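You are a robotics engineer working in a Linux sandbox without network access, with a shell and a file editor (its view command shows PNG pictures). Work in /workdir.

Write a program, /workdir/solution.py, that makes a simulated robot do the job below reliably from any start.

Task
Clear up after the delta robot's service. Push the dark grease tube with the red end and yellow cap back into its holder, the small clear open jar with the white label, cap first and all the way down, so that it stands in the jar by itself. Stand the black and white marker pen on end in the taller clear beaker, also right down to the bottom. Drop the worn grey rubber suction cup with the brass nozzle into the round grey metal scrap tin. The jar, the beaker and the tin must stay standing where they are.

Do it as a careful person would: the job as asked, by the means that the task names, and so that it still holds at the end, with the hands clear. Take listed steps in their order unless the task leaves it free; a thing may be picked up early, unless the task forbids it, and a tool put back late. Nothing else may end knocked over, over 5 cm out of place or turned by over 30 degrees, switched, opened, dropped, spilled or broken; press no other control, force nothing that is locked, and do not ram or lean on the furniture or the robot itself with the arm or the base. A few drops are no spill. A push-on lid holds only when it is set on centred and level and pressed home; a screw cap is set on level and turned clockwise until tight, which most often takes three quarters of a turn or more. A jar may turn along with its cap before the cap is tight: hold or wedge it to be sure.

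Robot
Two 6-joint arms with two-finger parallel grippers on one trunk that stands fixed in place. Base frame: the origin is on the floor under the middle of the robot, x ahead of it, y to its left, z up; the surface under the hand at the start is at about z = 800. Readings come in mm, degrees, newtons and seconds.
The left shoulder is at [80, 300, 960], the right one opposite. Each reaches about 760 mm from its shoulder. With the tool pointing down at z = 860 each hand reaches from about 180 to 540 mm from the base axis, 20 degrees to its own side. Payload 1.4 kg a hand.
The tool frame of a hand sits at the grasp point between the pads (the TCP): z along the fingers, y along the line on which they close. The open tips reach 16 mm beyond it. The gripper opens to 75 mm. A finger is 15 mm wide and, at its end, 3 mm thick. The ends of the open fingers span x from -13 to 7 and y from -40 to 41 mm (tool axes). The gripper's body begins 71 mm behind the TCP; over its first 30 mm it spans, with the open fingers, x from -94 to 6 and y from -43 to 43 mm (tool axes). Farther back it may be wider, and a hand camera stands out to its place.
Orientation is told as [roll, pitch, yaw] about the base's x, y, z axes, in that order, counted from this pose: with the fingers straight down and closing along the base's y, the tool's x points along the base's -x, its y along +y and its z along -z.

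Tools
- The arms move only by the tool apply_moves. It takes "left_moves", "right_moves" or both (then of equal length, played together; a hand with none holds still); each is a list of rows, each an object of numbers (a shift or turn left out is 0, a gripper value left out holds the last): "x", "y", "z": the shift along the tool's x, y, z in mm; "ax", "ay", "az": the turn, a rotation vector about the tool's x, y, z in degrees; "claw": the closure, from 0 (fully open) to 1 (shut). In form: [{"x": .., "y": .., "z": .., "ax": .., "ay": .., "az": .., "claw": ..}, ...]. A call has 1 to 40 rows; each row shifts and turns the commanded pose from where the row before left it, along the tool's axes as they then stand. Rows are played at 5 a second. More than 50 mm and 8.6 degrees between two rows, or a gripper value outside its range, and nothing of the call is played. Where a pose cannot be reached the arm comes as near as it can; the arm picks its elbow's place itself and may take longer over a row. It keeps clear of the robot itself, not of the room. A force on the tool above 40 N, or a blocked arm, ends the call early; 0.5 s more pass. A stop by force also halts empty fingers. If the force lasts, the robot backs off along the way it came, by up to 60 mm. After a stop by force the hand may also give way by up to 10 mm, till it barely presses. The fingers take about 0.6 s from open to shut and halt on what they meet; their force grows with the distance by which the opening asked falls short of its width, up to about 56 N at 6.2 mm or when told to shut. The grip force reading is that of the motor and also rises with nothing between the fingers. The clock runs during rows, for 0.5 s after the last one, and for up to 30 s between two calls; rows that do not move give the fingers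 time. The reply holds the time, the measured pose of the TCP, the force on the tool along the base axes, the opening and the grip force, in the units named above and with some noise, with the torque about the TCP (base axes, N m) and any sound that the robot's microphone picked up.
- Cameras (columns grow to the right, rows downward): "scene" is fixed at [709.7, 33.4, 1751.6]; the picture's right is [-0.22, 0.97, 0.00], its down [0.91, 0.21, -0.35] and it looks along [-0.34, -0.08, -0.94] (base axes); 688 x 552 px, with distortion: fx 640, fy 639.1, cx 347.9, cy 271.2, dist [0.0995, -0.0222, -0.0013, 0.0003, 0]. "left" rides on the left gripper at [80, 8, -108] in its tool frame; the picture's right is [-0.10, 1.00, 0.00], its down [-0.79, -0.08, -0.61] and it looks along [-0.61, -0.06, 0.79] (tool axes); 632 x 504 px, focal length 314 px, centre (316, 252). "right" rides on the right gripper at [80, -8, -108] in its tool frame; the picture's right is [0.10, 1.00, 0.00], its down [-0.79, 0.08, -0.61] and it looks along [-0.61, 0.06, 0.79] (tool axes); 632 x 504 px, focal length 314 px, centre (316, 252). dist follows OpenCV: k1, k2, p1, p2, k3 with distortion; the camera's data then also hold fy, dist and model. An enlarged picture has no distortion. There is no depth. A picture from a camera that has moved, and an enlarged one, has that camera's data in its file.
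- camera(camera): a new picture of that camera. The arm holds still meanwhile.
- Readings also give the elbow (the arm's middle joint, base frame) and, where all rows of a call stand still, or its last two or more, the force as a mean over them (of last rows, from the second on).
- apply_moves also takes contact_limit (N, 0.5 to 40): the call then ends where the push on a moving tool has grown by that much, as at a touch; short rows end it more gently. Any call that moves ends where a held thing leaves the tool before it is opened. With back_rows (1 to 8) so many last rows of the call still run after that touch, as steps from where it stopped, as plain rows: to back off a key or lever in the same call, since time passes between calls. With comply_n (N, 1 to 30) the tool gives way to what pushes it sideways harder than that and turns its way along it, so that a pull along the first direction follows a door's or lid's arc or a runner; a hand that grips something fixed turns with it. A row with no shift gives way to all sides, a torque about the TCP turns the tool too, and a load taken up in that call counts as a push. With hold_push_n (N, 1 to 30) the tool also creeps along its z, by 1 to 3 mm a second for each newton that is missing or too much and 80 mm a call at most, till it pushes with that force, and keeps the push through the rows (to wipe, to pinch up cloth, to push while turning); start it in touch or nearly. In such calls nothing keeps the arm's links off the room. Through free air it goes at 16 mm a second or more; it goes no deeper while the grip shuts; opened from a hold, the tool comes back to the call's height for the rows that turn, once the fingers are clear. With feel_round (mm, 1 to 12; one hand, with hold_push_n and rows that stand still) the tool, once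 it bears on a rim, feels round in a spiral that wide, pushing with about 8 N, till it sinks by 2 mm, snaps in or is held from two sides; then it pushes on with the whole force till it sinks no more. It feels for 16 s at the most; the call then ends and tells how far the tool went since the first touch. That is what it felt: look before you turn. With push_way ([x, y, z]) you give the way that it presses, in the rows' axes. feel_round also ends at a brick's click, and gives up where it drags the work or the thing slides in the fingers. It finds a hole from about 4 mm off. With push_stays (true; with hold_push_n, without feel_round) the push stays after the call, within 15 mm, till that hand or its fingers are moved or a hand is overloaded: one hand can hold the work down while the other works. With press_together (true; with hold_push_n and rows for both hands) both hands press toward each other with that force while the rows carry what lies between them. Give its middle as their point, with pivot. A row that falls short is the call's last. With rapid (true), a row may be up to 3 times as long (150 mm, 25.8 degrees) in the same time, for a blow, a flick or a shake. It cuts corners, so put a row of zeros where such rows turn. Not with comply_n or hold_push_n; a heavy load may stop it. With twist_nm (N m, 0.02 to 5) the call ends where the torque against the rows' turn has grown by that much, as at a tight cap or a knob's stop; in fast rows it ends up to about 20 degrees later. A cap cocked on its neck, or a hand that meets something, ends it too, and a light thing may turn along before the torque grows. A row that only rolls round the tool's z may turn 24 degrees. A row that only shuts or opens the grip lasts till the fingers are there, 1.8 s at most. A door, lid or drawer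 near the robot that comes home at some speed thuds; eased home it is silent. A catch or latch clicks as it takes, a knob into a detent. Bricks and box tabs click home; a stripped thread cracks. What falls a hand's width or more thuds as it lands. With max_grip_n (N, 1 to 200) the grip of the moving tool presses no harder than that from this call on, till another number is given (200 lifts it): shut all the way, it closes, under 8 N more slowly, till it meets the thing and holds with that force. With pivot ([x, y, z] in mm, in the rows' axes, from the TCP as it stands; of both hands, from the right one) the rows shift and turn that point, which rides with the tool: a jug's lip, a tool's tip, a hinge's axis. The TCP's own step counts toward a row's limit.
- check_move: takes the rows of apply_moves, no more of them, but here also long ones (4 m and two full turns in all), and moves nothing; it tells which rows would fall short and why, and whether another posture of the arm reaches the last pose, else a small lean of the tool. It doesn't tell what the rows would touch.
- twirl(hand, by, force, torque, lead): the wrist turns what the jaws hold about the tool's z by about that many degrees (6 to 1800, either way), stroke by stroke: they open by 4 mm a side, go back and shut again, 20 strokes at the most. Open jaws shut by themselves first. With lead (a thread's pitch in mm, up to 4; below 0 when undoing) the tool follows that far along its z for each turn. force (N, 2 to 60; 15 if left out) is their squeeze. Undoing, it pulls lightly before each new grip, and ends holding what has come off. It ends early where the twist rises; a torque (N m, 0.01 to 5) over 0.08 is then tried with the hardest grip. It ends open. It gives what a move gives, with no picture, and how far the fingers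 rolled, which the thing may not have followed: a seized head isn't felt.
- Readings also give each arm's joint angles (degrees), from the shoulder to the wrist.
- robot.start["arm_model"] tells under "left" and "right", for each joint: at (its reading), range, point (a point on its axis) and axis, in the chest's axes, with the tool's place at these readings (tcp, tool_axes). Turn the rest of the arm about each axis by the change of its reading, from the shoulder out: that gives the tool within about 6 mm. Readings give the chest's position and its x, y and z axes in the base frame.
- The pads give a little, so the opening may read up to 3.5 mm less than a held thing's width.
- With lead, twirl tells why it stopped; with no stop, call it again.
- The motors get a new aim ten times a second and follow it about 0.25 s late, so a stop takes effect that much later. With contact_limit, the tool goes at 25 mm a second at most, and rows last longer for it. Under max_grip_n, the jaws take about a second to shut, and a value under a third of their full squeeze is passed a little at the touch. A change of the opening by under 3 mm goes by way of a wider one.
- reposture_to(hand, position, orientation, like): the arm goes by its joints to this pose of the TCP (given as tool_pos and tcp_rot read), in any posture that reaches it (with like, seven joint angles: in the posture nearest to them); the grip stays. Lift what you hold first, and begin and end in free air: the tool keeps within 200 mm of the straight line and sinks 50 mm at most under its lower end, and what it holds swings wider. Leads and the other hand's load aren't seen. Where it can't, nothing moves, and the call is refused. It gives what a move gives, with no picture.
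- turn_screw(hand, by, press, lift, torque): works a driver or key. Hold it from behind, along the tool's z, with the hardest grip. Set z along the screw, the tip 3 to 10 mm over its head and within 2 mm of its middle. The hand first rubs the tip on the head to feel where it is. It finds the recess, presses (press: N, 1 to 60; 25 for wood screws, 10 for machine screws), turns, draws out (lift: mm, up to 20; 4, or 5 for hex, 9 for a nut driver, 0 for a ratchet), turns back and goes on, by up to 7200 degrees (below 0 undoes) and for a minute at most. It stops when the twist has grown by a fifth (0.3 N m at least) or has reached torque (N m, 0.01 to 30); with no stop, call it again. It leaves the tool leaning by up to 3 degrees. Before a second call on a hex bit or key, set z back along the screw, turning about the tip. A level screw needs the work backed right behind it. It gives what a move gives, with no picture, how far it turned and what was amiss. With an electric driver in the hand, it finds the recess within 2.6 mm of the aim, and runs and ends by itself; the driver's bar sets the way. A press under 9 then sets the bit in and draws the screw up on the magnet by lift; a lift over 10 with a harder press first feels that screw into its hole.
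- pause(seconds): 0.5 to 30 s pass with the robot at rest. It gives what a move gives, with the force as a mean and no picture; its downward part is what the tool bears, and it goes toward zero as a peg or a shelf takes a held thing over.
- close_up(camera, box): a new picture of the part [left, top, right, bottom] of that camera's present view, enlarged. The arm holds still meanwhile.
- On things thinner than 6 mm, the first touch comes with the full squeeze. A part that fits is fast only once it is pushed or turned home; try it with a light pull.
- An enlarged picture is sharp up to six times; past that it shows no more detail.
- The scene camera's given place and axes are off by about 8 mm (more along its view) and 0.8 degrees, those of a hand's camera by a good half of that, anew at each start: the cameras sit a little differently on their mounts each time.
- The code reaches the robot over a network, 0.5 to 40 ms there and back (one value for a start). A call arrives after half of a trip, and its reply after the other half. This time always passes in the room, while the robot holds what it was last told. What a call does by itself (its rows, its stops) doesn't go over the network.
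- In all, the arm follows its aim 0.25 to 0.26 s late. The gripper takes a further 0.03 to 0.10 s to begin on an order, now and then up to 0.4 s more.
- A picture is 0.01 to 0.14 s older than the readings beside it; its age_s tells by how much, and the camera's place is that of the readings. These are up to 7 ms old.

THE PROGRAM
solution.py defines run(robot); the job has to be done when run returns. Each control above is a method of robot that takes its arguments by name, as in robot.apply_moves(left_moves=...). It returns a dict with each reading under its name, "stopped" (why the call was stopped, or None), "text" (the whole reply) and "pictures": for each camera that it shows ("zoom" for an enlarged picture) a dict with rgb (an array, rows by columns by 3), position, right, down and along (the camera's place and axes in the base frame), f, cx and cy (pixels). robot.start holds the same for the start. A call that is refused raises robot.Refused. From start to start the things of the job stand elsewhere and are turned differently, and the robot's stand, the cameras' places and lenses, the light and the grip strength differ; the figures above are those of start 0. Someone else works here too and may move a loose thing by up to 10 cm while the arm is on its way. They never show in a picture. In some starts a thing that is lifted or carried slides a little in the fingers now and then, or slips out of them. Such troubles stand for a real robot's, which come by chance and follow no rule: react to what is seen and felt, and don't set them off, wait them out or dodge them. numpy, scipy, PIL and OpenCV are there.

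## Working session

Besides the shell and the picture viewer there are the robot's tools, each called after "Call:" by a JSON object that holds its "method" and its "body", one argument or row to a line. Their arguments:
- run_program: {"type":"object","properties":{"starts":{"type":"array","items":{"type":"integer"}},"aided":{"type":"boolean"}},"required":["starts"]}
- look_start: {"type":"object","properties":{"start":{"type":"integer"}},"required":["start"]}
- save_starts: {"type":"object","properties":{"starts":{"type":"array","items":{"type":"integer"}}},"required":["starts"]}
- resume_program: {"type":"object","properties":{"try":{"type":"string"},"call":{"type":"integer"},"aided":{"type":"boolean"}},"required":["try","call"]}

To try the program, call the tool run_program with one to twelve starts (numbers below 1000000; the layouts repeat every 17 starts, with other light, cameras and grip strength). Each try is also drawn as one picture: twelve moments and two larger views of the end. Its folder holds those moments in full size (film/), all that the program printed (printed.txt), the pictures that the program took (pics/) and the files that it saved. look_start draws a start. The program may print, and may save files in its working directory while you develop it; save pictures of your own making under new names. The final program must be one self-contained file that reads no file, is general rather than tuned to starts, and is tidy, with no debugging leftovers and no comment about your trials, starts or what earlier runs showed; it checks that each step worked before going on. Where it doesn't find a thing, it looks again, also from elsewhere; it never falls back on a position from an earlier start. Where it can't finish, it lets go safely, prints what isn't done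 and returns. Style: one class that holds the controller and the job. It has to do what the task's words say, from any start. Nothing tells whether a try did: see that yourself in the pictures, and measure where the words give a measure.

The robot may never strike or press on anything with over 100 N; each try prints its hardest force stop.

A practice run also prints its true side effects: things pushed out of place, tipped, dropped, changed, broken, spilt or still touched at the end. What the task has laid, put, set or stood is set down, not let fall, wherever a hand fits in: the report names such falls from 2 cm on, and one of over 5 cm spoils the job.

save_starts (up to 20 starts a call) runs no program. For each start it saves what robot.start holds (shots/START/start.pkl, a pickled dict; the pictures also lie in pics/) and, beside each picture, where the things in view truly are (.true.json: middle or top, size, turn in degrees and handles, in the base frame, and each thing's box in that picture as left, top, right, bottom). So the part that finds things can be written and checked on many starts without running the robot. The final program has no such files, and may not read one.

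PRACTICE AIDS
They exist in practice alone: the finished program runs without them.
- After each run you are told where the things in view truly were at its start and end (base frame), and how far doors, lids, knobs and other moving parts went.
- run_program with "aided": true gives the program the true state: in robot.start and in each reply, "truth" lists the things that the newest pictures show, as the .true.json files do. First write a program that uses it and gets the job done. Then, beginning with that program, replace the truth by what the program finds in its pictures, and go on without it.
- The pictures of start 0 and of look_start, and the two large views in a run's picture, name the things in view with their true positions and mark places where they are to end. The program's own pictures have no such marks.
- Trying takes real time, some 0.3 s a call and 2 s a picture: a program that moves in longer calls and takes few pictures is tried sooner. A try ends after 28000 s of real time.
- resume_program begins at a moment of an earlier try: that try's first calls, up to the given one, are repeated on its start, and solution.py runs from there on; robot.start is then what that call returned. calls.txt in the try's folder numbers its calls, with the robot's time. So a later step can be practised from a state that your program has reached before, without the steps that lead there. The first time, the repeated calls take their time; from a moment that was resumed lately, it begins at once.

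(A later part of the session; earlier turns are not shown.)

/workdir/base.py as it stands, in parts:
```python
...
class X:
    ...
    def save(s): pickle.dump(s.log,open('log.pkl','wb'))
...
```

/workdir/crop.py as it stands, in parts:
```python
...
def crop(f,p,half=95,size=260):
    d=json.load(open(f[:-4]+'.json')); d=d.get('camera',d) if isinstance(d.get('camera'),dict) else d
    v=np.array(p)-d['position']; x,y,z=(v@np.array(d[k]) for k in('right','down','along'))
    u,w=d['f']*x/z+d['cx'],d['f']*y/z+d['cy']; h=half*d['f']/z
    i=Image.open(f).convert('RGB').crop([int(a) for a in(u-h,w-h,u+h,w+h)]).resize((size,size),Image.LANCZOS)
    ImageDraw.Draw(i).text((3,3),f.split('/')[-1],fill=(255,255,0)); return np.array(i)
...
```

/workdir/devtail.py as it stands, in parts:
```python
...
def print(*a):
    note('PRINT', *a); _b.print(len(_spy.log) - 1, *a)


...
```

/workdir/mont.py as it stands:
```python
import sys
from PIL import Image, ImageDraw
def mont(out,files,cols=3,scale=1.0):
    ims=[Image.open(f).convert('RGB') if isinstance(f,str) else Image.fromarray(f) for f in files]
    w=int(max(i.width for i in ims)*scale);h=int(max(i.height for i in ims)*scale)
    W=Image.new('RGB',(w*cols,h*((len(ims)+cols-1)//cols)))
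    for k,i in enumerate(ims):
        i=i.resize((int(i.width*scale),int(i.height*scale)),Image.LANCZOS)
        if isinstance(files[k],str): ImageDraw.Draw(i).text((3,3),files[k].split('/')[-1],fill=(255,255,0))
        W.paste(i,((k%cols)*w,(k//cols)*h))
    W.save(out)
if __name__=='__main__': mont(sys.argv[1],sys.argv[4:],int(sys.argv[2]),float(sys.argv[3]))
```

```bash
cd /workdir; sed -n 1325,1584p solution.py
```

```text
    def grasp_now(self, name, grasp):
        """The pose of a grasp on the thing as it is now believed to lie."""
        pose = self.pose(name)
        heading = min(headings_for(name, pose), key=lambda heading: abs((heading - grasp.heading + 180) % 360 - 180))
        return grasp_pose(name, pose, heading, grasp.pitch, grasp.roll, grasp.hold)

    def approach(self, name, grasp):
        """Closes in on a thing step by step, looking before each, till the open fingers are round it."""
        hand = grasp.hand
        planned = self.grasp_now(name, grasp)
        self.tried[hand].append(planned)
        self.travel(hand, backed(planned, STANDOFF), grasp.gap)
        for distance in (STANDOFF, 30, 0, 0):
            status, = self.look(hand, name)
            if distance == STANDOFF and status != "there":
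                status, = self.look("scene", name)
            goal = self.grasp_now(name, grasp)
            shift, angle = apart(planned, goal)
            if status == "gone" or shift > (12 if distance == 0 else 40) or angle > 15:
                raise RuntimeError(f"the {name} is no longer where it was")
            planned = goal
            if apart(self.tool(hand), backed(goal, distance))[0] > (8 if distance else 2.5):
                self.go(hand, backed(goal, distance), exact=distance < STANDOFF)

    def pick(self, name, grasp):
        """Takes a thing, makes sure that the fingers have it, and lifts it."""
        self.approach(name, grasp)
        hand, width = grasp.hand, width_in(name, grasp.held)
        self.set_gap(hand, min(width + 14, grasp.gap), SQUEEZE[name])
        self.set_gap(hand, 0, SQUEEZE[name])
        if not (self.gripping[hand] and width * 0.45 - 2 < self.gap[hand] < width + 16):
            self.set_gap(hand, grasp.gap)
            raise RuntimeError(f"the fingers did not close on the {name}")
        tool, self.taken_from[name], self.last_gap[hand] = self.tool(hand), self.pose(name), self.gap[hand]
        self.believe(name, centred(name, inv(tool) @ self.pose(name)), HELD_DOUBT, hand)
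        lifts = np.stack([raised(tool, 35), raised(backed(tool, 25), 15)])
        room = self.room(hand, lifts, self.gap[hand], self.load(hand))
        self.go(hand, lifts[np.minimum(room, 10).argmax()], exact=False)

    def check_load(self, hand, name):
        """Makes sure that a thing is still held and sees how it lies in the fingers now; gives the views taken."""
        if not self.gripping[hand]:
            raise RuntimeError(f"the {name} has slipped out")
        self.loosen(name, (1, 0.2, 1, 0.5, 2, 0.5))
        views = [self.picture(camera) for camera in (hand, other_hand(hand), "scene")]
        if name == "cup":
            self.check(views[0], name)
        elif abs(self.gap[hand] - self.last_gap[hand]) > 2 or self.has_shifted(name, views):
            self.trace_slide(name, views)
        self.last_gap[hand] = self.gap[hand]
        return views

    def support(self, name, views, swing=0):
        """How well these views bear out a held thing's pose, swung by so much between the pads."""
        held = self.load(self.holding(name))[1]
        fits = [self.fit(view, name, change=inv(held) @ about("y", swing) @ held) for view in views]
        return sum(found.seen * max(found.score - 0.3, 0) for found in fits)

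    def has_shifted(self, name, views):
        """Whether its own hand's view misses a held thing, or all views together show it better at another angle."""
        if self.check(views[0], name) == "gone":
            return True
        return max(self.support(name, views, swing) for swing in (-16, -8, 8, 16)) > self.support(name, views) + 0.1

    def trace_slide(self, name, views):
        """Searches these views for how far the held tube or pen has slid or swung; the clearest has the last word."""
        hand = self.holding(name)
        held = self.load(hand)[1]
        turn, slide = grid(SWINGS, (0, 18, 36))
        guesses = about("y", turn) @ shifted(np.outer(-slide, foot_of(name, held)[1])) @ held
        supports = -0.0005 * (abs(turn) + slide)
        for i, guess in enumerate(guesses):
            self.believe(name, guess, SLID_DOUBT, hand)
            supports[i] += self.support(name, views)
        self.believe(name, guesses[supports.argmax()], SLID_DOUBT, hand)
        for view in sorted(views, key=lambda view: self.support(name, [view])):
            self.check(view, name)

    def check_holder(self, name, views):
        """Makes sure from the views of its hand, the other hand and the scene that a thing's holder has stayed put."""
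        holder = HOLDERS[name]
        before, statuses = self.pose(holder), []
        for view in views:
            self.learn(view, skip=[holder, name] if view is views[0] else [holder])
            statuses.append(self.check(view, holder))
        gone = statuses[2] == "gone" or "gone" in statuses and "there" not in statuses and holder != "beaker"
        if gone or apart(before, self.pose(holder))[0] > 15:
            raise RuntimeError(f"the {holder} is no longer where it was")

    def place(self, hand, name):
        """Brings a held thing over its holder, lowers it in step by step, looking before each, and lets go."""
        holder = HOLDERS[name]
        self.check_load(hand, name)
        held = self.load(hand)[1]
        ways = self.settings(hand, name, held)
        if not ways:
            self.put_down(hand, name)
            raise RuntimeError(f"the {name} cannot be brought into the {holder} as it was held")
        _, heading, lean, drop = ways[0]

        def target(height):
            return setting_pose(name, self.load(hand)[1], self.pose(holder), heading, lean, height)

        rim = length(holder) - FLOOR
        self.tried[hand].append(target(drop))
        self.travel(hand, target(rim + HOVER))
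        for height in (rim + 8, max(rim - 25, drop), max(drop, 2)):
            self.check_holder(name, self.check_load(hand, name))
            if name != "cup" and apart(held, self.load(hand)[1])[1] > 12:
                raise RuntimeError(f"the {name} has swung in the fingers")
            if height > rim:
                self.go(hand, target(rim + 20), exact=False)
            self.go(hand, target(height), pace=8)
        if drop == 0:
            self.go(hand, raised(self.tool(hand), -PRESS), pace=4, exact=False)
        self.release(hand, name)
        self.put_away.add(name)

    def ways_down(self, hand, name, swing):
        """The tool's ways to free spots on which its load rests as it did before, and how the load is then held.

        With a swing, the load's far end stays on the table while the hand sinks, which turns it between the pads.
        """
        held, before, gap = self.load(hand)[1], self.taken_from[name], self.gap[hand]
        hold = np.clip(inv(held)[2, 3], 5, length(name) - 5)
        helds = around(apply(held, UP * hold), about("y", np.linspace(0, swing, 5))) @ held
        far_ends = apply(helds, UP * length(name) * (hold < length(name) / 2))
        x, y, turn, roll = grid(np.arange(370, 531, 40), np.arange(-240, 281, 40), np.arange(0, 360, 30), (0, 180))
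        rest = shifted(apply(before, middle(name)) * [-1, -1, 0]) @ before
        tools = shifted(np.c_[x, y, 0 * x]) @ about("z", turn) @ rest @ about("z", roll) @ inv(helds[-1])
        tools = raised(tools, np.clip(TABLE - apply(tools, UP * 16)[:, 2], 0, 20))
        ways = tools[:, None] @ shifted(far_ends[-1] - far_ends)
        room = np.min([self.room(hand, raised(ways[:, 0], 25), gap, (name, held)),
                       self.room(hand, raised(tools, 25), gap, (name, helds[-1])),
                       *self.room(hand, np.stack([tools, *way_off(tools)]), gap + RELEASE[name])], 0)
        order = np.argsort(crowding(room) + 0.02 * np.add(*apart(self.tool(hand), tools)))
        possible = (room > 3) & (ways[:, 0, 2, 3] >= tools[:, 2, 3])
        return ways[order[possible[order]]][:60:3], helds[-1]

    def put_down(self, hand, name):
        """Sets a held thing back on the table, if possible where it is easy to take."""
        for swing in SWINGS:
            ways, held = self.ways_down(hand, name, swing)
            if len(ways):
                break
        else:
            raise RuntimeError(f"there is no free spot for the {name}")
        carried, costs = self.load(hand)[1], []
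        for way in ways if HOLDERS[name] in self.things else ():
            self.believe(name, way[-1] @ held, np.ones(6))
            costs.append(self.choose_grasp(name)[0])
        self.believe(name, carried, HELD_DOUBT, hand)
        way = ways[np.argmin(costs or 0)]
        self.travel(hand, raised(way[0], 35))
        self.follow(hand, np.r_[self.tool(hand)[None], raised(way, np.linspace(8, 2, len(way)))], pace=8)
        self.believe(name, held, HELD_DOUBT, hand)
        self.go(hand, raised(self.tool(hand), -PRESS / 2), pace=4, exact=False)
        self.release(hand, name)

    def release(self, hand, name):
        """Lets go of a thing and backs away from it."""
        pose = self.pose(name)
        self.set_gap(hand, self.gap[hand] + RELEASE[name])
        self.believe(name, pose, (4, 4, 3, 5, 5, 5))
        self.retreat(hand, *way_off(self.tool(hand)))

    def recover(self):
        """Lifts a load clear of the holders, forgets one that is lost, and parks the free hands."""
        for hand in HANDS:
            if self.load(hand):
                name = self.load(hand)[0]
                self.retreat(hand, raised(self.tool(hand), max(TABLE + 125 - lowest(name, self.pose(name)), 1)))
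                if self.gripping[hand]:
                    self.loosen(name, SLID_DOUBT)
                    continue
                del self.things[name]
            tool = self.tool(hand)
            if tool[0, 3] > 290 and tool[2, 3] < 1000:
                self.retreat(hand, *way_off(tool))
            self.park(hand)

    def is_done(self, name):
        """Looks over the table and tells whether a thing is in its holder."""
        self.recover()
        self.survey(HOLDERS[name])
        if name in self.things and name not in self.put_away:
            return False
        if self.is_inside(name):
            self.put_away.add(name)
            return True
        self.put_away.discard(name)
        self.things.pop(name, None)
        return False

    def bring(self, name):
        """Takes a thing to its holder, from the table or from the hand that has it."""
        if name not in self.things:
            self.survey(name, HOLDERS[name])
        if not self.holding(name):
            grasp = self.choose_grasp(name)[1] or next(iter(self.all_grasps(name, cramped=True)), None)
            if grasp is None:
                raise RuntimeError(f"neither hand can get at the {name}")
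            self.pick(name, grasp)
        hand = self.holding(name)
        self.place(hand, name)
        self.park(hand)

    def give_up(self, name):
        """Sets a thing down if it is still held, and clears the hands. A lost thing may be in its holder after all."""
        with suppress(*self.troubles):
            if self.holding(name):
                self.put_down(self.holding(name), name)
            self.recover()
        if name not in self.things and HOLDERS[name] in self.things:
            self.presume_inside(name)
            self.put_away.add(name)

    def stow(self, name):
        """Works at one thing till it is seen in its holder; gives what stood in the way if that fails."""
        trouble = "it is not seen there"
        for attempts_left in range(ATTEMPTS, -1, -1):
            try:
                if self.trays is None:
                    self.prepare()
                if self.is_done(name):
                    return None
                if attempts_left:
                    self.bring(name)
            except self.troubles as error:
                trouble = str(error)
        self.give_up(name)
        return trouble

    def prepare(self):
        """Finds each hand's camera by its fingers, clears the view, and sees the table with all cameras."""
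        for hand in HANDS:
            view = make_view(self.robot.start["pictures"][hand])
            view.camera = hand
            found = self.fit(view, "fingers")
            if found.score > 0.5:
                self.absorb(view, "fingers", found)
        for hand in HANDS:
            tool = self.tool(hand)
            self.go(hand, shifted([min(300 - tool[0, 3], 0), 0, 10]) @ tool, pace=25, exact=False)
            self.park(hand)
        self.survey()
        for hand in HANDS:
            self.look(hand)

    def run(self):
        """Stows the things in order, then makes sure that each is still in its holder."""
        troubles = {name: self.stow(name) for name in HOLDERS}
        for name, holder in HOLDERS.items():
            trouble = troubles[name] or self.stow(name)
            if trouble:
                print(f"Not done: the {name} is not in the {holder}: {trouble}.")


def run(robot):
    Job(robot).run()
```

```bash
cd /workdir; P=runs/042_start5104/pics; python3 mont.py tmp/m1.png 3 0.66 $P/074_scene.png $P/078_right.png $P/082_right.png $P/087_scene.png $P/089_right.png $P/097_right.png $P/102_right.png $P/104_scene.png $P/117_scene.png; P=runs/043_start5111/pics; python3 mont.py tmp/m2.png 3 0.66 $P/086_right.png $P/091_right.png $P/093_scene.png $P/100_scene.png $P/145_scene.png $P/148_right.png $P/149_scene.png $P/150_right.png $P/153_scene.png
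```

```text
(no output)
```

View /workdir/tmp/m1.png

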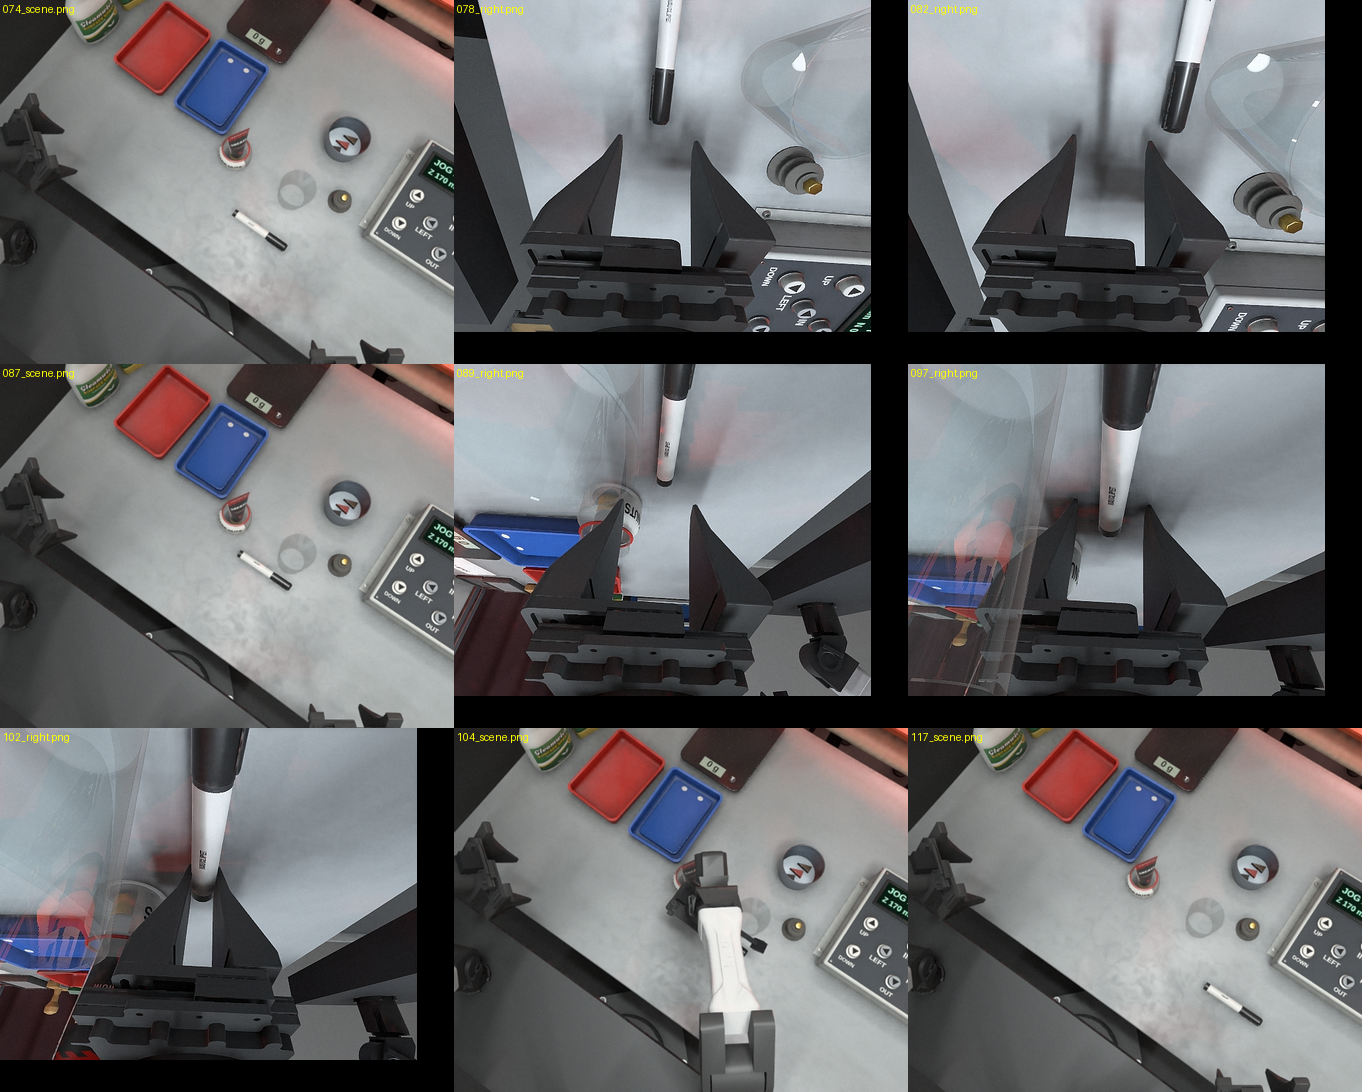

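View /workdir/tmp/m2.png

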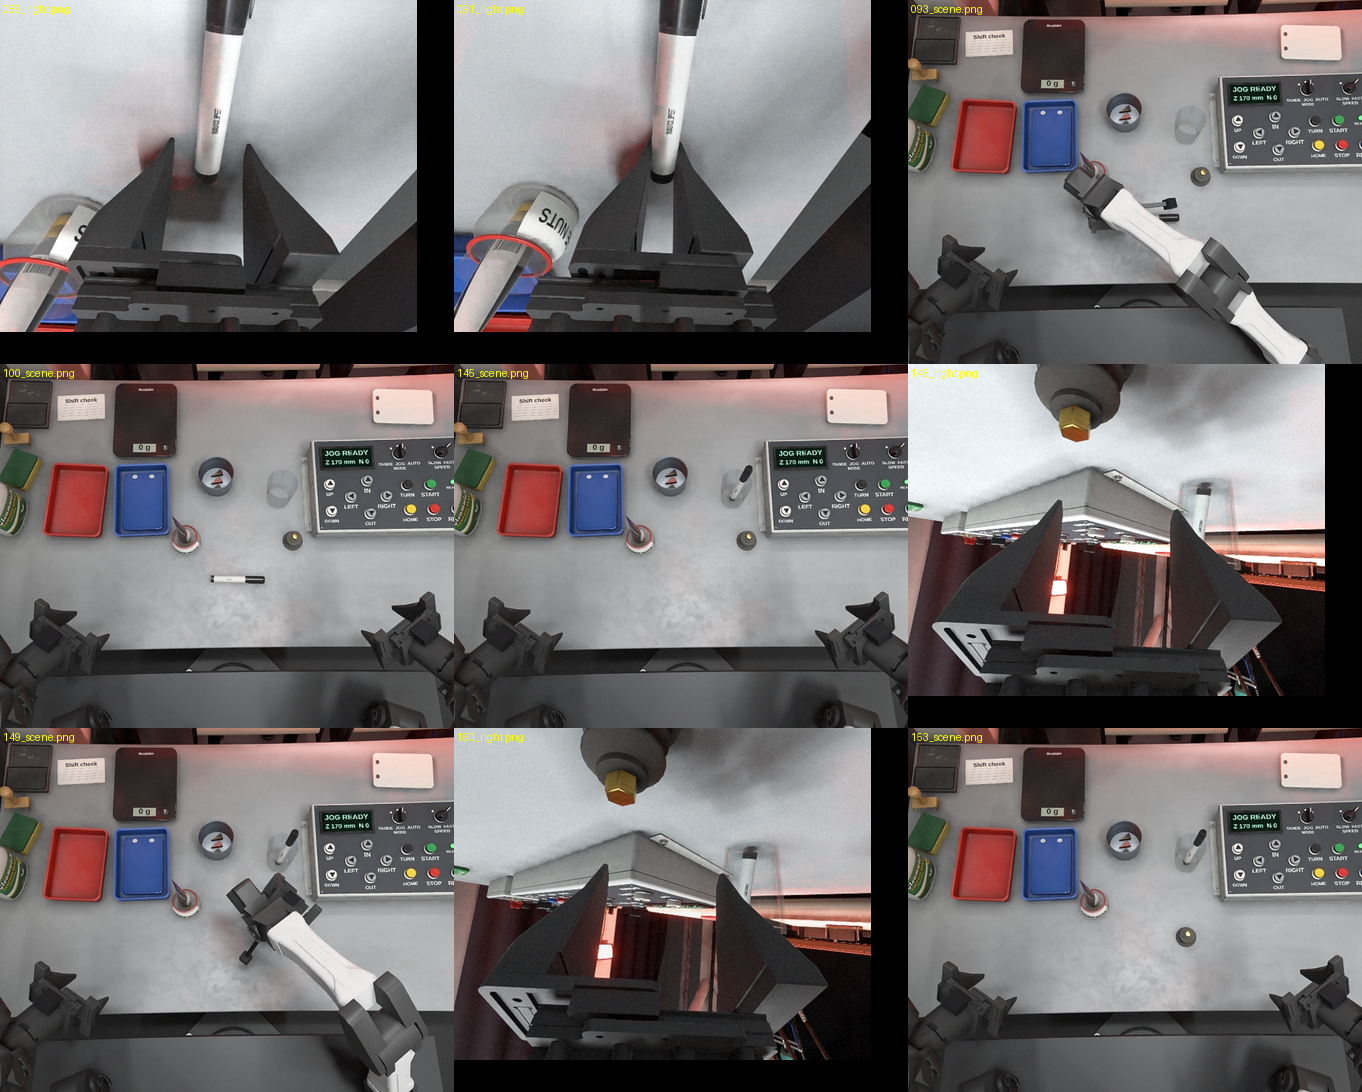

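```bash
cd /workdir; for r in 042_start5102 042_start5105 042_start5107 042_start5108 043_start5109 043_start5112 043_start5113; do echo == $r; awk '{k=substr($4,1,2); if(k=="ap") printf "%s:%.1f ", $1,$2-t; else printf "%s ", (k=="ca"?"c":"z"); t=$2} END{print ""}' runs/$r/calls.txt; done; python3 - <<'E'
import glob
from mont import mont
for grp,name in ((["042_start5102","042_start5105","042_start5107"],"m1"),(["043_start5109","043_start5112","043_start5113"],"m2")):
    from PIL import Image
    ims=[Image.open(f"runs/{r}/film.png").convert("RGB").crop((0,0,1280,600)) for r in grp]
    W=Image.new("RGB",(1280,1820),(255,255,255))
    for k,i in enumerate(ims): W.paste(i,(0,610*k))
    W.save(f"tmp/{name}.png")
E
```

```text
== 042_start5102
1:1.9 2:3.4 3:1.8 4:3.5 c z z z z z z c c c 15:4.1 c c 18:2.1 19:0.9 20:1.0 21:0.9 c 23:1.8 24:1.0 25:0.9 26:1.0 c 28:1.5 29:1.0 30:2.4 31:1.8 32:1.5 c c c 36:6.0 c c c 40:3.2 41:1.4 42:0.9 c c c 46:3.9 47:0.9 48:1.0 49:0.9 c c c 53:3.9 54:0.9 55:1.4 56:1.5 57:2.4 58:3.2 c z c 62:7.1 c c 65:2.0 66:1.0 67:0.9 68:1.0 c 70:2.0 71:0.9 c 73:1.4 74:1.0 75:0.9 76:1.0 77:1.7 78:1.9 79:1.6 c c c 83:9.6 84:0.9 c c c 88:2.8 89:1.6 c c c 93:3.2 94:1.0 95:0.9 96:1.0 c c c 100:4.8 101:1.0 102:0.9 103:1.0 104:1.3 105:1.6 106:2.3 107:3.0 c z z c 112:5.2 c c 115:2.2 116:1.0 117:0.9 118:0.9 c 120:1.8 121:0.9 122:1.0 123:0.9 c 125:1.3 126:1.0 127:1.0 128:1.0 129:1.3 130:2.0 131:1.5 c c c 135:6.3 c c c 139:2.3 140:1.3 141:1.0 142:1.0 143:0.9 c c c 147:2.0 148:0.9 149:1.0 150:0.9 c c c 154:1.8 155:1.0 156:0.9 157:1.6 158:2.3 159:5.0 c z c z c z z c z 
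== 042_start5105
1:1.9 2:3.3 3:1.7 4:3.3 c z z z z z z c c c 15:3.6 c c 18:2.1 19:0.9 20:0.9 21:0.9 c 23:1.9 24:1.0 c 26:2.7 27:1.8 28:1.5 c c c 32:6.1 c c c 36:3.2 37:1.3 38:0.9 c c c 42:3.8 43:0.9 44:0.9 c c c 48:3.7 49:0.9 50:0.9 51:0.9 52:1.3 53:1.5 54:2.3 55:3.1 c z c 59:6.8 c c 62:2.0 63:0.9 c 65:1.7 66:0.9 67:0.9 68:0.9 c 70:2.2 71:1.9 72:1.5 c c c 76:10.5 77:1.1 c c c 81:3.0 82:1.3 c c c 86:3.5 87:0.9 88:0.9 89:0.9 c c c 93:4.2 94:0.9 95:1.3 96:1.5 97:2.3 98:4.0 c z c 102:5.7 c c 105:2.1 106:0.9 c 108:1.9 109:0.9 110:0.9 111:0.9 c 113:2.3 114:2.1 115:1.5 c c c 119:2.2 120:1.7 121:2.3 122:3.5 c z 125:5.5 c c 128:2.0 129:0.9 130:0.9 131:0.9 c 133:1.7 134:0.9 135:0.9 136:1.0 c 138:1.3 139:0.9 140:0.9 141:0.9 142:1.9 143:2.1 144:1.6 c c c 148:4.1 c c c 152:2.1 153:1.5 154:0.9 155:0.9 156:0.9 c c c 160:2.5 161:0.9 162:0.9 c c c 166:2.3 167:1.5 168:2.3 169:4.8 c z c z c z c z 
== 042_start5107
1:1.4 2:3.3 3:1.8 4:3.3 c z z z z z z c c c 15:6.0 c c 18:2.0 19:0.9 20:1.0 21:0.9 c 23:1.8 24:0.9 25:0.9 26:1.0 c 28:1.6 29:2.4 30:1.9 31:1.6 c c c 35:6.0 c c c 39:3.4 40:1.3 41:1.0 42:0.9 43:0.9 c c c 47:3.7 48:0.9 49:0.9 50:0.9 c c c 54:3.6 55:0.9 56:0.9 57:1.0 58:1.3 59:1.5 60:2.4 61:4.8 c z c 65:7.0 c c 68:2.0 69:1.0 70:0.9 71:0.9 c 73:2.6 74:6.3 c z 77:6.4 c c 80:2.1 81:1.0 82:0.9 83:0.9 c 85:1.9 86:0.9 87:0.9 c 89:2.8 90:1.9 91:1.6 c c c 95:10.0 96:1.3 c c c 100:3.7 101:1.3 102:1.0 103:0.9 104:0.9 c c c 108:3.6 109:0.9 110:1.0 111:0.9 c c c 115:4.4 116:0.9 117:1.3 118:1.6 119:2.3 120:5.8 c z z c 125:9.0 c 127:1.4 c 129:1.9 130:0.9 c 132:1.7 133:0.9 134:1.0 135:0.9 c 137:1.6 138:1.9 139:1.6 c c c 143:5.4 c c c 147:2.4 148:1.3 149:0.9 c c c 153:2.3 154:0.9 c c c 158:2.8 159:0.9 160:1.0 161:0.9 162:1.5 163:2.4 164:4.6 c z c z c z z c z 
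== 042_start5108
1:1.4 2:3.4 3:1.7 4:3.4 c z z z z z z c c c 15:6.0 c c 18:1.9 19:1.0 20:0.9 21:0.9 c 23:1.7 24:0.9 25:1.0 26:0.9 c 28:1.6 29:0.9 30:1.0 31:0.9 32:2.5 33:2.0 34:2.0 c c c 38:19.4 c c c 42:3.0 43:1.4 44:0.9 45:0.9 c c c 49:3.5 50:0.9 c c c 54:3.6 55:0.9 56:1.4 57:1.5 58:2.3 59:4.4 c z c 63:5.4 c c 66:2.1 67:1.0 c 69:1.9 70:0.9 c 72:2.3 73:1.9 74:1.6 c c c 78:8.6 c c c 82:3.5 83:1.3 84:0.9 85:1.0 86:0.9 c c c 90:3.1 91:0.9 c c c 95:4.3 96:0.9 97:1.0 98:0.9 99:1.3 100:2.4 101:2.3 102:3.9 c z c 106:8.8 c c 109:2.2 110:1.0 111:0.9 112:0.9 c 114:2.0 115:0.9 116:0.9 117:1.0 c 119:2.6 120:1.9 121:1.6 c c c 125:3.9 c c c 129:2.0 130:1.5 131:0.9 132:1.0 133:0.9 c c c 137:2.0 138:0.9 139:1.0 140:0.9 c c c 144:2.1 145:0.9 146:1.0 147:0.9 148:1.6 149:2.3 150:4.4 c z c z c z c z 
== 043_start5109
1:1.9 2:3.3 3:1.8 4:3.3 c z z z z z z c c c 15:3.7 c c 18:2.0 19:1.0 20:0.9 c 22:1.9 23:0.9 24:0.9 c 26:2.2 27:1.7 28:1.5 c c c 32:3.2 33:1.9 34:3.0 c z 37:3.1 c c 40:2.1 41:0.9 c 43:2.1 44:0.9 45:0.9 c 47:2.4 48:1.7 49:1.5 c c c 53:6.5 c c c 57:3.4 58:2.0 59:0.9 60:1.0 61:0.9 c c c 65:4.4 66:1.0 67:0.9 68:0.9 c c c 72:4.1 73:0.9 74:1.3 75:1.5 76:2.3 77:3.2 c z c 81:7.2 c c 84:2.6 85:6.2 c 87:5.2 c c 90:2.3 91:0.9 92:1.0 93:0.9 c 95:2.2 96:0.9 97:0.9 c 99:2.4 100:1.9 101:1.5 c c c 105:9.2 c c c 109:4.2 110:1.5 111:1.0 c c c 115:4.7 c c c 119:5.6 120:1.3 121:1.5 122:2.4 123:3.6 c z c 127:9.1 c c 130:2.2 131:0.9 132:0.9 133:0.9 c 135:2.1 136:0.9 137:0.9 138:0.9 c 140:1.8 141:0.9 142:0.9 143:1.9 144:1.9 145:1.6 c c c 149:6.0 c c c 153:2.8 154:1.4 c c c 158:2.8 c c c 162:2.4 163:0.9 164:0.9 165:0.9 166:1.5 167:2.4 168:4.6 c z c z c z z c z 
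== 043_start5112
1:1.9 2:3.4 3:1.7 4:3.3 c z z z z z z c c c 15:4.1 c c 18:2.1 19:0.9 20:0.9 21:0.9 c 23:1.9 24:0.9 c 26:2.2 27:1.7 28:1.5 c c c 32:6.3 c c c 36:3.4 37:1.1 38:0.9 39:0.9 c c c 43:4.2 44:0.9 45:0.9 46:0.9 c c c 50:4.3 51:0.9 52:0.9 53:1.3 54:1.5 55:2.3 56:3.2 c z z c 61:7.4 c c 64:2.1 65:0.9 66:0.9 67:0.9 c 69:1.8 70:1.0 c 72:1.5 73:0.9 74:0.9 75:0.9 76:2.0 77:1.9 78:1.5 c c c 82:9.6 83:1.1 c c c 87:4.0 88:1.4 89:0.9 90:0.9 91:0.9 c c c 95:5.1 96:0.9 97:0.9 98:0.9 c c c 102:5.8 103:0.9 104:1.4 105:1.5 106:2.3 107:3.8 c z z c 112:6.4 c c 115:2.5 116:0.9 117:0.9 118:0.9 c 120:2.0 121:1.0 c 123:2.5 124:1.9 125:1.5 c c c 129:3.8 c c c 133:3.0 134:1.5 135:1.0 136:0.9 137:0.9 c c c 141:3.0 142:0.9 143:0.9 144:0.9 c c c 148:2.8 149:0.9 150:0.9 151:2.4 152:2.3 153:4.6 c z c z c z z c z 
== 043_start5113
1:1.9 2:3.4 3:1.7 4:3.3 c z z z z z z c c c 15:4.0 c c 18:2.1 19:0.9 20:0.9 21:1.0 c 23:1.9 24:0.9 25:0.9 26:0.9 c 28:1.5 29:0.9 30:2.6 31:1.7 32:1.5 c c c 36:6.1 c c c 40:3.9 41:1.4 42:0.9 43:0.9 c c c 47:4.5 48:0.9 49:0.9 50:0.9 c c c 54:4.3 55:0.9 56:1.4 57:1.5 58:2.3 59:3.6 c z c 63:7.1 c c 66:2.1 67:0.9 c 69:1.9 70:0.9 c 72:2.2 73:2.1 74:2.5 75:2.7 76:2.4 77:6.3 c z 80:4.6 c c 83:2.2 84:0.9 85:0.9 c 87:2.2 88:0.9 89:0.9 90:0.9 c 92:3.0 93:2.1 94:1.6 c c c 98:9.0 c c c 102:4.0 103:1.4 c c c 107:5.1 108:0.9 c c c 112:5.4 113:1.4 114:1.5 115:2.3 116:4.1 c z c 120:6.6 c c 123:2.3 124:0.9 125:0.9 c 127:2.1 128:1.0 c 130:2.7 131:2.0 132:1.5 c c c 136:5.1 c c c 140:3.0 141:1.5 c c c 145:3.0 146:0.9 147:0.9 148:0.9 c c c 152:2.5 153:1.0 154:0.9 155:0.9 156:1.5 157:2.4 158:4.8 c z c z c z c z 
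```

```bash
cd /workdir; cmp solution.py final_v6.py && cat > solution.py <<'E'
def run(robot):
    s = robot.start
    print("stopped:", s.get("stopped"))
    print(s.get("text"))
E
python3 - <<'E'
import glob,os
os.chdir('/workdir')
for r in ("042_start5105","042_start5107","043_start5109","043_start5113"):
    print(r,' '.join(os.path.basename(f)[:-4] for f in sorted(glob.glob(f"runs/{r}/pics/*.png"))))
E
```

```text
042_start5105 000_left 000_right 000_scene 007_scene 008_zoom 009_zoom 010_zoom 011_zoom 012_zoom 013_zoom 015_left 016_right 017_scene 019_left 020_left 026_left 030_left 035_left 036_right 037_scene 040_left 041_right 042_scene 047_left 048_right 049_scene 054_left 055_right 056_scene 067_scene 068_zoom 069_scene 072_right 073_right 076_right 082_right 087_right 088_left 089_scene 093_right 094_left 095_scene 098_right 099_left 100_scene 106_right 107_left 108_scene 117_scene 118_zoom 119_scene 121_right 122_right 126_right 131_right 136_right 137_left 138_scene 144_scene 145_zoom 147_right 148_right 154_right 159_right 168_right 169_left 170_scene 172_right 173_left 174_scene 180_right 181_left 182_scene 186_right 187_left 188_scene 194_scene 195_zoom 196_scene 197_zoom 198_scene 199_zoom 200_scene 201_zoom
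042_start5107 000_left 000_right 000_scene 006_scene 007_zoom 008_zoom 009_zoom 010_zoom 011_zoom 013_zoom 014_left 015_right 016_scene 019_right 020_right 026_right 031_right 038_right 039_left 040_scene 043_right 044_left 045_scene 052_right 053_left 054_scene 060_right 061_left 062_scene 073_scene 074_zoom 075_scene 078_right 079_right 085_right 089_scene 090_zoom 093_left 094_left 099_left 104_left 109_left 110_right 111_scene 115_left 116_right 117_scene 124_left 125_right 126_scene 131_left 132_right 133_scene 141_scene 142_zoom 143_zoom 144_scene 147_left 149_left 152_left 157_left 162_left 163_right 164_scene 166_left 167_right 168_scene 172_left 173_right 174_scene 177_left 178_right 179_scene 188_scene 189_zoom 190_scene 191_zoom 192_scene 193_zoom 194_zoom 195_scene 196_zoom
043_start5109 000_left 000_right 000_scene 007_scene 008_zoom 009_zoom 010_zoom 011_zoom 012_zoom 014_zoom 015_left 016_right 017_scene 019_left 020_left 025_left 030_left 035_left 036_right 037_scene 042_scene 043_zoom 045_left 046_left 050_left 055_left 060_left 061_right 062_scene 065_left 066_right 067_scene 074_left 075_right 076_scene 082_left 083_right 084_scene 093_scene 094_zoom 095_scene 098_right 099_scene 103_scene 105_right 106_right 112_right 117_right 121_right 122_left 123_scene 126_right 127_left 128_scene 132_right 133_left 134_scene 136_right 137_left 138_scene 145_scene 146_zoom 147_scene 150_right 151_right 156_right 162_right 169_right 170_left 171_scene 173_right 174_left 175_scene 178_right 179_left 180_scene 182_right 183_left 184_scene 193_scene 194_zoom 195_scene 196_zoom 197_scene 198_zoom 199_zoom 200_scene 201_zoom
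043_start5113 000_left 000_right 000_scene 007_scene 008_zoom 009_zoom 010_zoom 011_zoom 012_zoom 014_zoom 015_left 016_right 017_scene 019_left 020_left 026_left 032_left 039_left 040_right 041_scene 044_left 045_right 046_scene 052_left 053_right 054_scene 060_left 061_right 062_scene 071_scene 072_zoom 073_scene 076_right 077_right 080_right 084_right 094_scene 095_zoom 098_right 099_right 103_right 109_right 114_right 115_left 116_scene 119_right 120_left 121_scene 124_right 125_left 126_scene 129_right 130_left 131_scene 138_scene 139_zoom 140_scene 142_right 143_right 148_right 151_right 156_right 157_left 158_scene 160_right 161_left 162_scene 165_right 166_left 167_scene 172_right 173_left 174_scene 183_scene 184_zoom 185_scene 186_zoom 187_scene 188_zoom 189_scene 190_zoom
```

Call:
{"method": "resume_program", "body": {
  "try": "043_start5109",
  "call": 32
}}

```text
start 5109: the program ran to its end; ended at 38 s after 0 calls; force stops 0; side effects: none; picture: runs/044_start5109/film.png
truly, at the start (base frame, mm): grease tube middle [420.0, 200.0, 875.0], turned -90.0 degrees; nut jar middle [480.0, 70.0, 834.0], turned -90.0 degrees; worn suction cup middle [508.0, -186.0, 823.0], turned -127.0 degrees; scrap tin middle [663.0, -55.0, 830.0], turned -60.0 degrees; marker pen middle [370.0, -70.0, 809.0], turned -90.0 degrees; water beaker middle [515.0, -52.0, 850.0], turned -81.0 degrees; down key middle [538.0, -292.0, 867.0], slid to -0.0 (shut 0.0, open 4.0); red reject tray middle [590.0, 350.0, 815.0], turned -93.0 degrees; up key middle [608.0, -292.0, 867.0], slid to -0.0 (shut 0.0, open 4.0); jog-right key middle [574.0, -428.0, 867.0], slid to -0.0 (shut 0.0, open 4.0); home key middle [538.0, -480.0, 867.0], slid to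 -0.0 (shut 0.0, open 4.0); sample tile middle [590.0, 185.0, 809.0], turned -89.0 degrees; blue tile tray middle [590.0, 185.0, 815.0], turned -88.0 degrees; in key middle [616.0, -385.0, 867.0], slid to -0.0 (shut 0.0, open 4.0); spray bottle middle [550.0, 510.0, 935.0], turned -10.0 degrees; spray bottle trigger middle [514.0, 516.0, 1025.0], turned to -0.0 degrees (shut 0.0, open 20.0)
truly, at the end (base frame, mm): grease tube middle [419.0, 185.0, 875.0], turned -88.0 degrees; nut jar middle [480.0, 70.0, 834.0], turned -90.0 degrees; worn suction cup middle [508.0, -186.0, 823.0], turned -127.0 degrees; scrap tin middle [663.0, -55.0, 830.0], turned -60.0 degrees; marker pen middle [370.0, -70.0, 809.0], turned -90.0 degrees; water beaker middle [515.0, -52.0, 850.0], turned -81.0 degrees; sample tile middle [590.0, 185.0, 809.0], turned -89.0 degrees; blue tile tray middle [590.0, 185.0, 815.0], turned -88.0 degrees; red reject tray middle [590.0, 350.0, 815.0], turned -93.0 degrees; down key middle [538.0, -292.0, 867.0], slid to -0.0 (shut 0.0, open 4.0); out key middle [530.0, -385.0, 867.0], slid to -0.0 (shut 0.0, open 4.0); bench scale tare button middle [739.0, 130.0, 819.0], slid to -0.0 (shut 0.0, open 2.0); spray bottle trigger middle [514.0, 516.0, 1025.0], turned to -0.0 degrees (shut 0.0, open 20.0); tile chip middle [644.0, -62.0, 809.0], turned -60.0 degrees; jog-left key middle [574.0, -342.0, 867.0], slid to -0.0 (shut 0.0, open 4.0); spray bottle middle [550.0, 510.0, 935.0], turned -10.0 degrees
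truly, parts that move: down key slides from 0 (shut) to 4 (open) mm: -0 at the start, -0 to -0 on the way, -0 at the end; up key slides from 0 (shut) to 4 (open) mm: -0 at the start, -0 to -0 on the way, -0 at the end; jog-right key slides from 0 (shut) to 4 (open) mm: -0 at the start, -0 to -0 on the way, -0 at the end; home key slides from 0 (shut) to 4 (open) mm: -0 at the start, -0 to -0 on the way, -0 at the end; in key slides from 0 (shut) to 4 (open) mm: -0 at the start, -0 to -0 on the way, -0 at the end; spray bottle trigger turns from 0 (shut) to 20 (open) degrees: -0 at the start, -0 to -0 on the way, -0 at the end; start key slides from 0 (shut) to 4 (open) mm: -0 at the start, -0 to -0 on the way, -0 at the end; bench scale tare button slides from 0 (shut) to 2 (open) mm: -0 at the start, -0 to -0 on the way, -0 at the end
stopped: stopped in row 7 (left hand): the held thing left the tool; the commanded pose is now the measured one
time: 38.4
left_tool_pos: [437.8, 172.3, 984.3]
left_tcp_rot: [2.4, -31.1, -80.7]
left_force: [2.6, -0.5, 2.1]
left_moment: [0.11, 0.04, 0.09]
left_finger_gap: 0.0
left_finger_force: 0.1
left_joint angles: [12.6, 17.9, 0.0, 83.8, 63.3, 62.4, -63.7]
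left_elbow: [158.9, 278.1, 1211.0]
right_tool_pos: [258.4, -281.4, 1021.2]
right_tcp_rot: [-0.8, -51.8, 35.5]
right_force: [0.5, -0.6, 1.1]
right_moment: [0.0, 0.01, -0.01]
right_finger_gap: 74.9
right_finger_force: 0.1
right_joint angles: [-19.3, -45.1, 0.0, 132.4, 55.7, 50.6, -40.8]
right_elbow: [-98.2, -245.0, 1146.0]
left joints allow a turn about the tool's z of: [50.0, -190.0]
chest position: [0.0, -0.1, 960.0]
chest axes: [[1.0, -0.0001, 0.0], [0.0001, 1.0, 0.0], [0.0, 0.0, 1.0]]
stopped in row 7 (left hand): the held thing left the tool; the commanded pose is now the measured one
```

Call:
{"method": "resume_program", "body": {
  "try": "043_start5111",
  "call": 81
}}

```text
start 5111: the program ran to its end; ended at 119 s after 0 calls; force stops 0; side effects: none; picture: runs/045_start5111/film.png
truly, at the start (base frame, mm): grease tube middle [420.0, 250.0, 875.0], turned -90.0 degrees; nut jar middle [480.0, 120.0, 834.0], turned -90.0 degrees; worn suction cup middle [480.0, -153.0, 823.0], turned 41.0 degrees; scrap tin middle [647.0, 42.0, 830.0], turned -83.0 degrees; marker pen middle [370.0, -20.0, 809.0], turned -90.0 degrees; water beaker middle [598.0, -120.0, 850.0], turned -50.0 degrees; out key middle [530.0, -335.0, 867.0], slid to -0.0 (shut 0.0, open 4.0); down key middle [538.0, -242.0, 867.0], slid to -0.0 (shut 0.0, open 4.0); jog-left key middle [574.0, -292.0, 867.0], slid to -0.0 (shut 0.0, open 4.0); up key middle [608.0, -242.0, 867.0], slid to -0.0 (shut 0.0, open 4.0); in key middle [616.0, -335.0, 867.0], slid to -0.0 (shut 0.0, open 4.0); cycle stop key middle [538.0, -485.0, 867.0], slid to -0.0 (shut 0.0, open 4.0); turn key middle [602.0, -430.0, 867.0], slid to -0.0 (shut 0.0, open 4.0); start key middle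 [602.0, -485.0, 867.0], slid to -0.0 (shut 0.0, open 4.0); reset key middle [538.0, -540.0, 867.0], slid to -0.0 (shut 0.0, open 4.0); sample tile middle [590.0, 235.0, 809.0], turned -89.0 degrees
truly, at the end (base frame, mm): grease tube middle [485.0, 123.0, 879.0], turned -136.0 degrees; nut jar middle [480.0, 120.0, 834.0], turned -90.0 degrees; worn suction cup middle [480.0, -153.0, 823.0], turned 41.0 degrees; scrap tin middle [647.0, 42.0, 830.0], turned -83.0 degrees; marker pen middle [379.0, -9.0, 809.0], turned -92.0 degrees; water beaker middle [598.0, -120.0, 850.0], turned -50.0 degrees; tile chip middle [626.0, 43.0, 809.0], turned -83.0 degrees; tile chip middle [647.0, 43.0, 809.0], turned -83.0 degrees; tile chip middle [669.0, 42.0, 809.0], turned -83.0 degrees; sample tile middle [590.0, 235.0, 809.0], turned -89.0 degrees; blue tile tray middle [590.0, 235.0, 815.0], turned -88.0 degrees; down key middle [538.0, -242.0, 867.0], slid to -0.0 (shut 0.0, open 4.0); up key middle [608.0, -242.0, 867.0], slid to -0.0 (shut 0.0, open 4.0); jog-left key middle [574.0, -292.0, 867.0], slid to -0.0 (shut 0.0, open 4.0); bench scale tare button middle [739.0, 180.0, 819.0], slid to -0.0 (shut 0.0, open 2.0); out key middle [530.0, -335.0, 867.0], slid to -0.0 (shut 0.0, open 4.0)
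truly, parts that move: out key slides from 0 (shut) to 4 (open) mm: -0 at the start, -0 to -0 on the way, -0 at the end; down key slides from 0 (shut) to 4 (open) mm: -0 at the start, -0 to -0 on the way, -0 at the end; jog-left key slides from 0 (shut) to 4 (open) mm: -0 at the start, -0 to -0 on the way, -0 at the end; up key slides from 0 (shut) to 4 (open) mm: -0 at the start, -0 to -0 on the way, -0 at the end; in key slides from 0 (shut) to 4 (open) mm: -0 at the start, -0 to -0 on the way, -0 at the end; cycle stop key slides from 0 (shut) to 4 (open) mm: -0 at the start, -0 to -0 on the way, -0 at the end; turn key slides from 0 (shut) to 4 (open) mm: -0 at the start, -0 to -0 on the way, -0 at the end; start key slides from 0 (shut) to 4 (open) mm: -0 at the start, -0 to -0 on the way, -0 at the end
stopped: stopped in row 9 (right hand): the held thing left the tool; the commanded pose is now the measured one
time: 119.5
left_tool_pos: [257.2, 280.9, 1020.4]
left_tcp_rot: [0.3, -51.8, -35.2]
left_force: [0.6, 1.4, 0.3]
left_moment: [-0.04, 0.03, 0.0]
left_finger_gap: 75.0
left_finger_force: 0.1
left_joint angles: [-19.6, -45.1, 0.0, 132.5, 56.1, 50.3, -41.0]
left_elbow: [-96.9, 243.8, 1145.9]
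right_tool_pos: [394.8, 32.3, 895.9]
right_tcp_rot: [-14.0, -12.9, 75.4]
right_force: [-2.1, -0.7, -0.5]
right_moment: [0.01, 0.0, -0.06]
right_finger_gap: 0.0
right_finger_force: 0.0
right_joint angles: [49.5, 39.0, 0.0, 72.0, 51.4, 97.0, -25.4]
right_elbow: [181.0, -158.0, 1165.0]
right joints allow a turn about the tool's z of: [150.0, -90.0]
chest position: [-0.1, -0.1, 959.9]
chest axes: [[1.0, 0.0, 0.0], [0.0, 1.0, 0.0], [0.0, 0.0, 1.0]]
stopped in row 9 (right hand): the held thing left the tool; the commanded pose is now the measured one
```

Call:
{"method": "resume_program", "body": {
  "try": "042_start5105",
  "call": 119
}}

```text
start 5105: the program ran to its end; ended at 147 s after 0 calls; force stops 0; side effects: none; picture: runs/046_start5105/film.png
truly, at the start (base frame, mm): grease tube middle [420.0, 200.0, 875.0], turned -90.0 degrees; nut jar middle [480.0, 70.0, 834.0], turned -90.0 degrees; worn suction cup middle [568.0, -163.0, 823.0], turned -99.0 degrees; scrap tin middle [728.0, -80.0, 830.0], turned 142.0 degrees; marker pen middle [370.0, -70.0, 809.0], turned -90.0 degrees; water beaker middle [595.0, -22.0, 850.0], turned -52.0 degrees; down key middle [538.0, -292.0, 867.0], slid to -0.0 (shut 0.0, open 4.0); out key middle [530.0, -385.0, 867.0], slid to -0.0 (shut 0.0, open 4.0); jog-left key middle [574.0, -342.0, 867.0], slid to -0.0 (shut 0.0, open 4.0); red reject tray middle [590.0, 350.0, 815.0], turned -93.0 degrees; up key middle [608.0, -292.0, 867.0], slid to -0.0 (shut 0.0, open 4.0); jog-right key middle [574.0, -428.0, 867.0], slid to -0.0 (shut 0.0, open 4.0); home key middle [538.0, -480.0, 867.0], slid to -0.0 (shut 0.0, open 4.0); in key middle [616.0, -385.0, 867.0], slid to -0.0 (shut 0.0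, open 4.0); sample tile middle [590.0, 185.0, 809.0], turned -89.0 degrees; blue tile tray middle [590.0, 185.0, 815.0], turned -88.0 degrees
truly, at the end (base frame, mm): grease tube middle [482.0, 68.0, 879.0], turned -30.0 degrees; nut jar middle [480.0, 70.0, 834.0], turned -90.0 degrees; worn suction cup middle [583.0, -167.0, 823.0], turned -96.0 degrees; scrap tin middle [728.0, -80.0, 830.0], turned 142.0 degrees; marker pen middle [596.0, -19.0, 871.0], turned 36.0 degrees; water beaker middle [595.0, -22.0, 850.0], turned -52.0 degrees; up key middle [608.0, -292.0, 867.0], slid to -0.0 (shut 0.0, open 4.0); down key middle [538.0, -292.0, 867.0], slid to -0.0 (shut 0.0, open 4.0); tile chip middle [713.0, -95.0, 809.0], turned 142.0 degrees; tile chip middle [728.0, -81.0, 809.0], turned 142.0 degrees; tile chip middle [744.0, -66.0, 809.0], turned 142.0 degrees; jog-left key middle [574.0, -342.0, 867.0], slid to -0.0 (shut 0.0, open 4.0); in key middle [616.0, -385.0, 867.0], slid to -0.0 (shut 0.0, open 4.0); out key middle [530.0, -385.0, 867.0], slid to -0.0 (shut 0.0, open 4.0); jog-right key middle [574.0, -428.0, 867.0], slid to -0.0 (shut 0.0, open 4.0); bench scale tare button middle [739.0, 130.0, 819.0], slid to -0.0 (shut 0.0, open 2.0)
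truly, parts that move: down key slides from 0 (shut) to 4 (open) mm: -0 at the start, -0 to -0 on the way, -0 at the end; out key slides from 0 (shut) to 4 (open) mm: -0 at the start, -0 to -0 on the way, -0 at the end; jog-left key slides from 0 (shut) to 4 (open) mm: -0 at the start, -0 to -0 on the way, -0 at the end; up key slides from 0 (shut) to 4 (open) mm: -0 at the start, -0 to -0 on the way, -0 at the end; jog-right key slides from 0 (shut) to 4 (open) mm: -0 at the start, -0 to -0 on the way, -0 at the end; home key slides from 0 (shut) to 4 (open) mm: -0 at the start, -0 to -0 on the way, -0 at the end; in key slides from 0 (shut) to 4 (open) mm: -0 at the start, -0 to -0 on the way, -0 at the end; turn key slides from 0 (shut) to 4 (open) mm: -0 at the start, -0 to -0 on the way, -0 at the end
stopped: stopped in row 7 (right hand): the held thing left the tool; the commanded pose is now the measured one
time: 147.2
left_tool_pos: [260.9, 286.1, 1026.9]
left_tcp_rot: [9.7, -52.7, -43.5]
left_force: [-0.2, -1.5, -0.1]
left_moment: [0.02, 0.01, 0.05]
left_finger_gap: 75.1
left_finger_force: 0.1
left_joint angles: [-19.4, -47.5, 0.0, 133.0, 54.2, 51.6, -43.5]
left_elbow: [-105.0, 242.1, 1138.0]
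right_tool_pos: [587.1, -137.5, 911.7]
right_tcp_rot: [3.7, -46.8, 13.9]
right_force: [1.7, 0.3, 1.4]
right_moment: [-0.01, 0.09, 0.08]
right_finger_gap: 19.1
right_finger_force: 0.0
right_joint angles: [16.4, 33.2, 0.0, 87.3, 12.5, 88.1, 1.7]
right_elbow: [218.1, -253.0, 1180.9]
right joints allow a turn about the tool's z of: [120.0, -120.0]
chest position: [-0.1, -0.1, 960.0]
chest axes: [[1.0, 0.0, 0.0], [0.0, 1.0, 0.0], [0.0, 0.0, 1.0]]
stopped in row 7 (right hand): the held thing left the tool; the commanded pose is now the measured one
```

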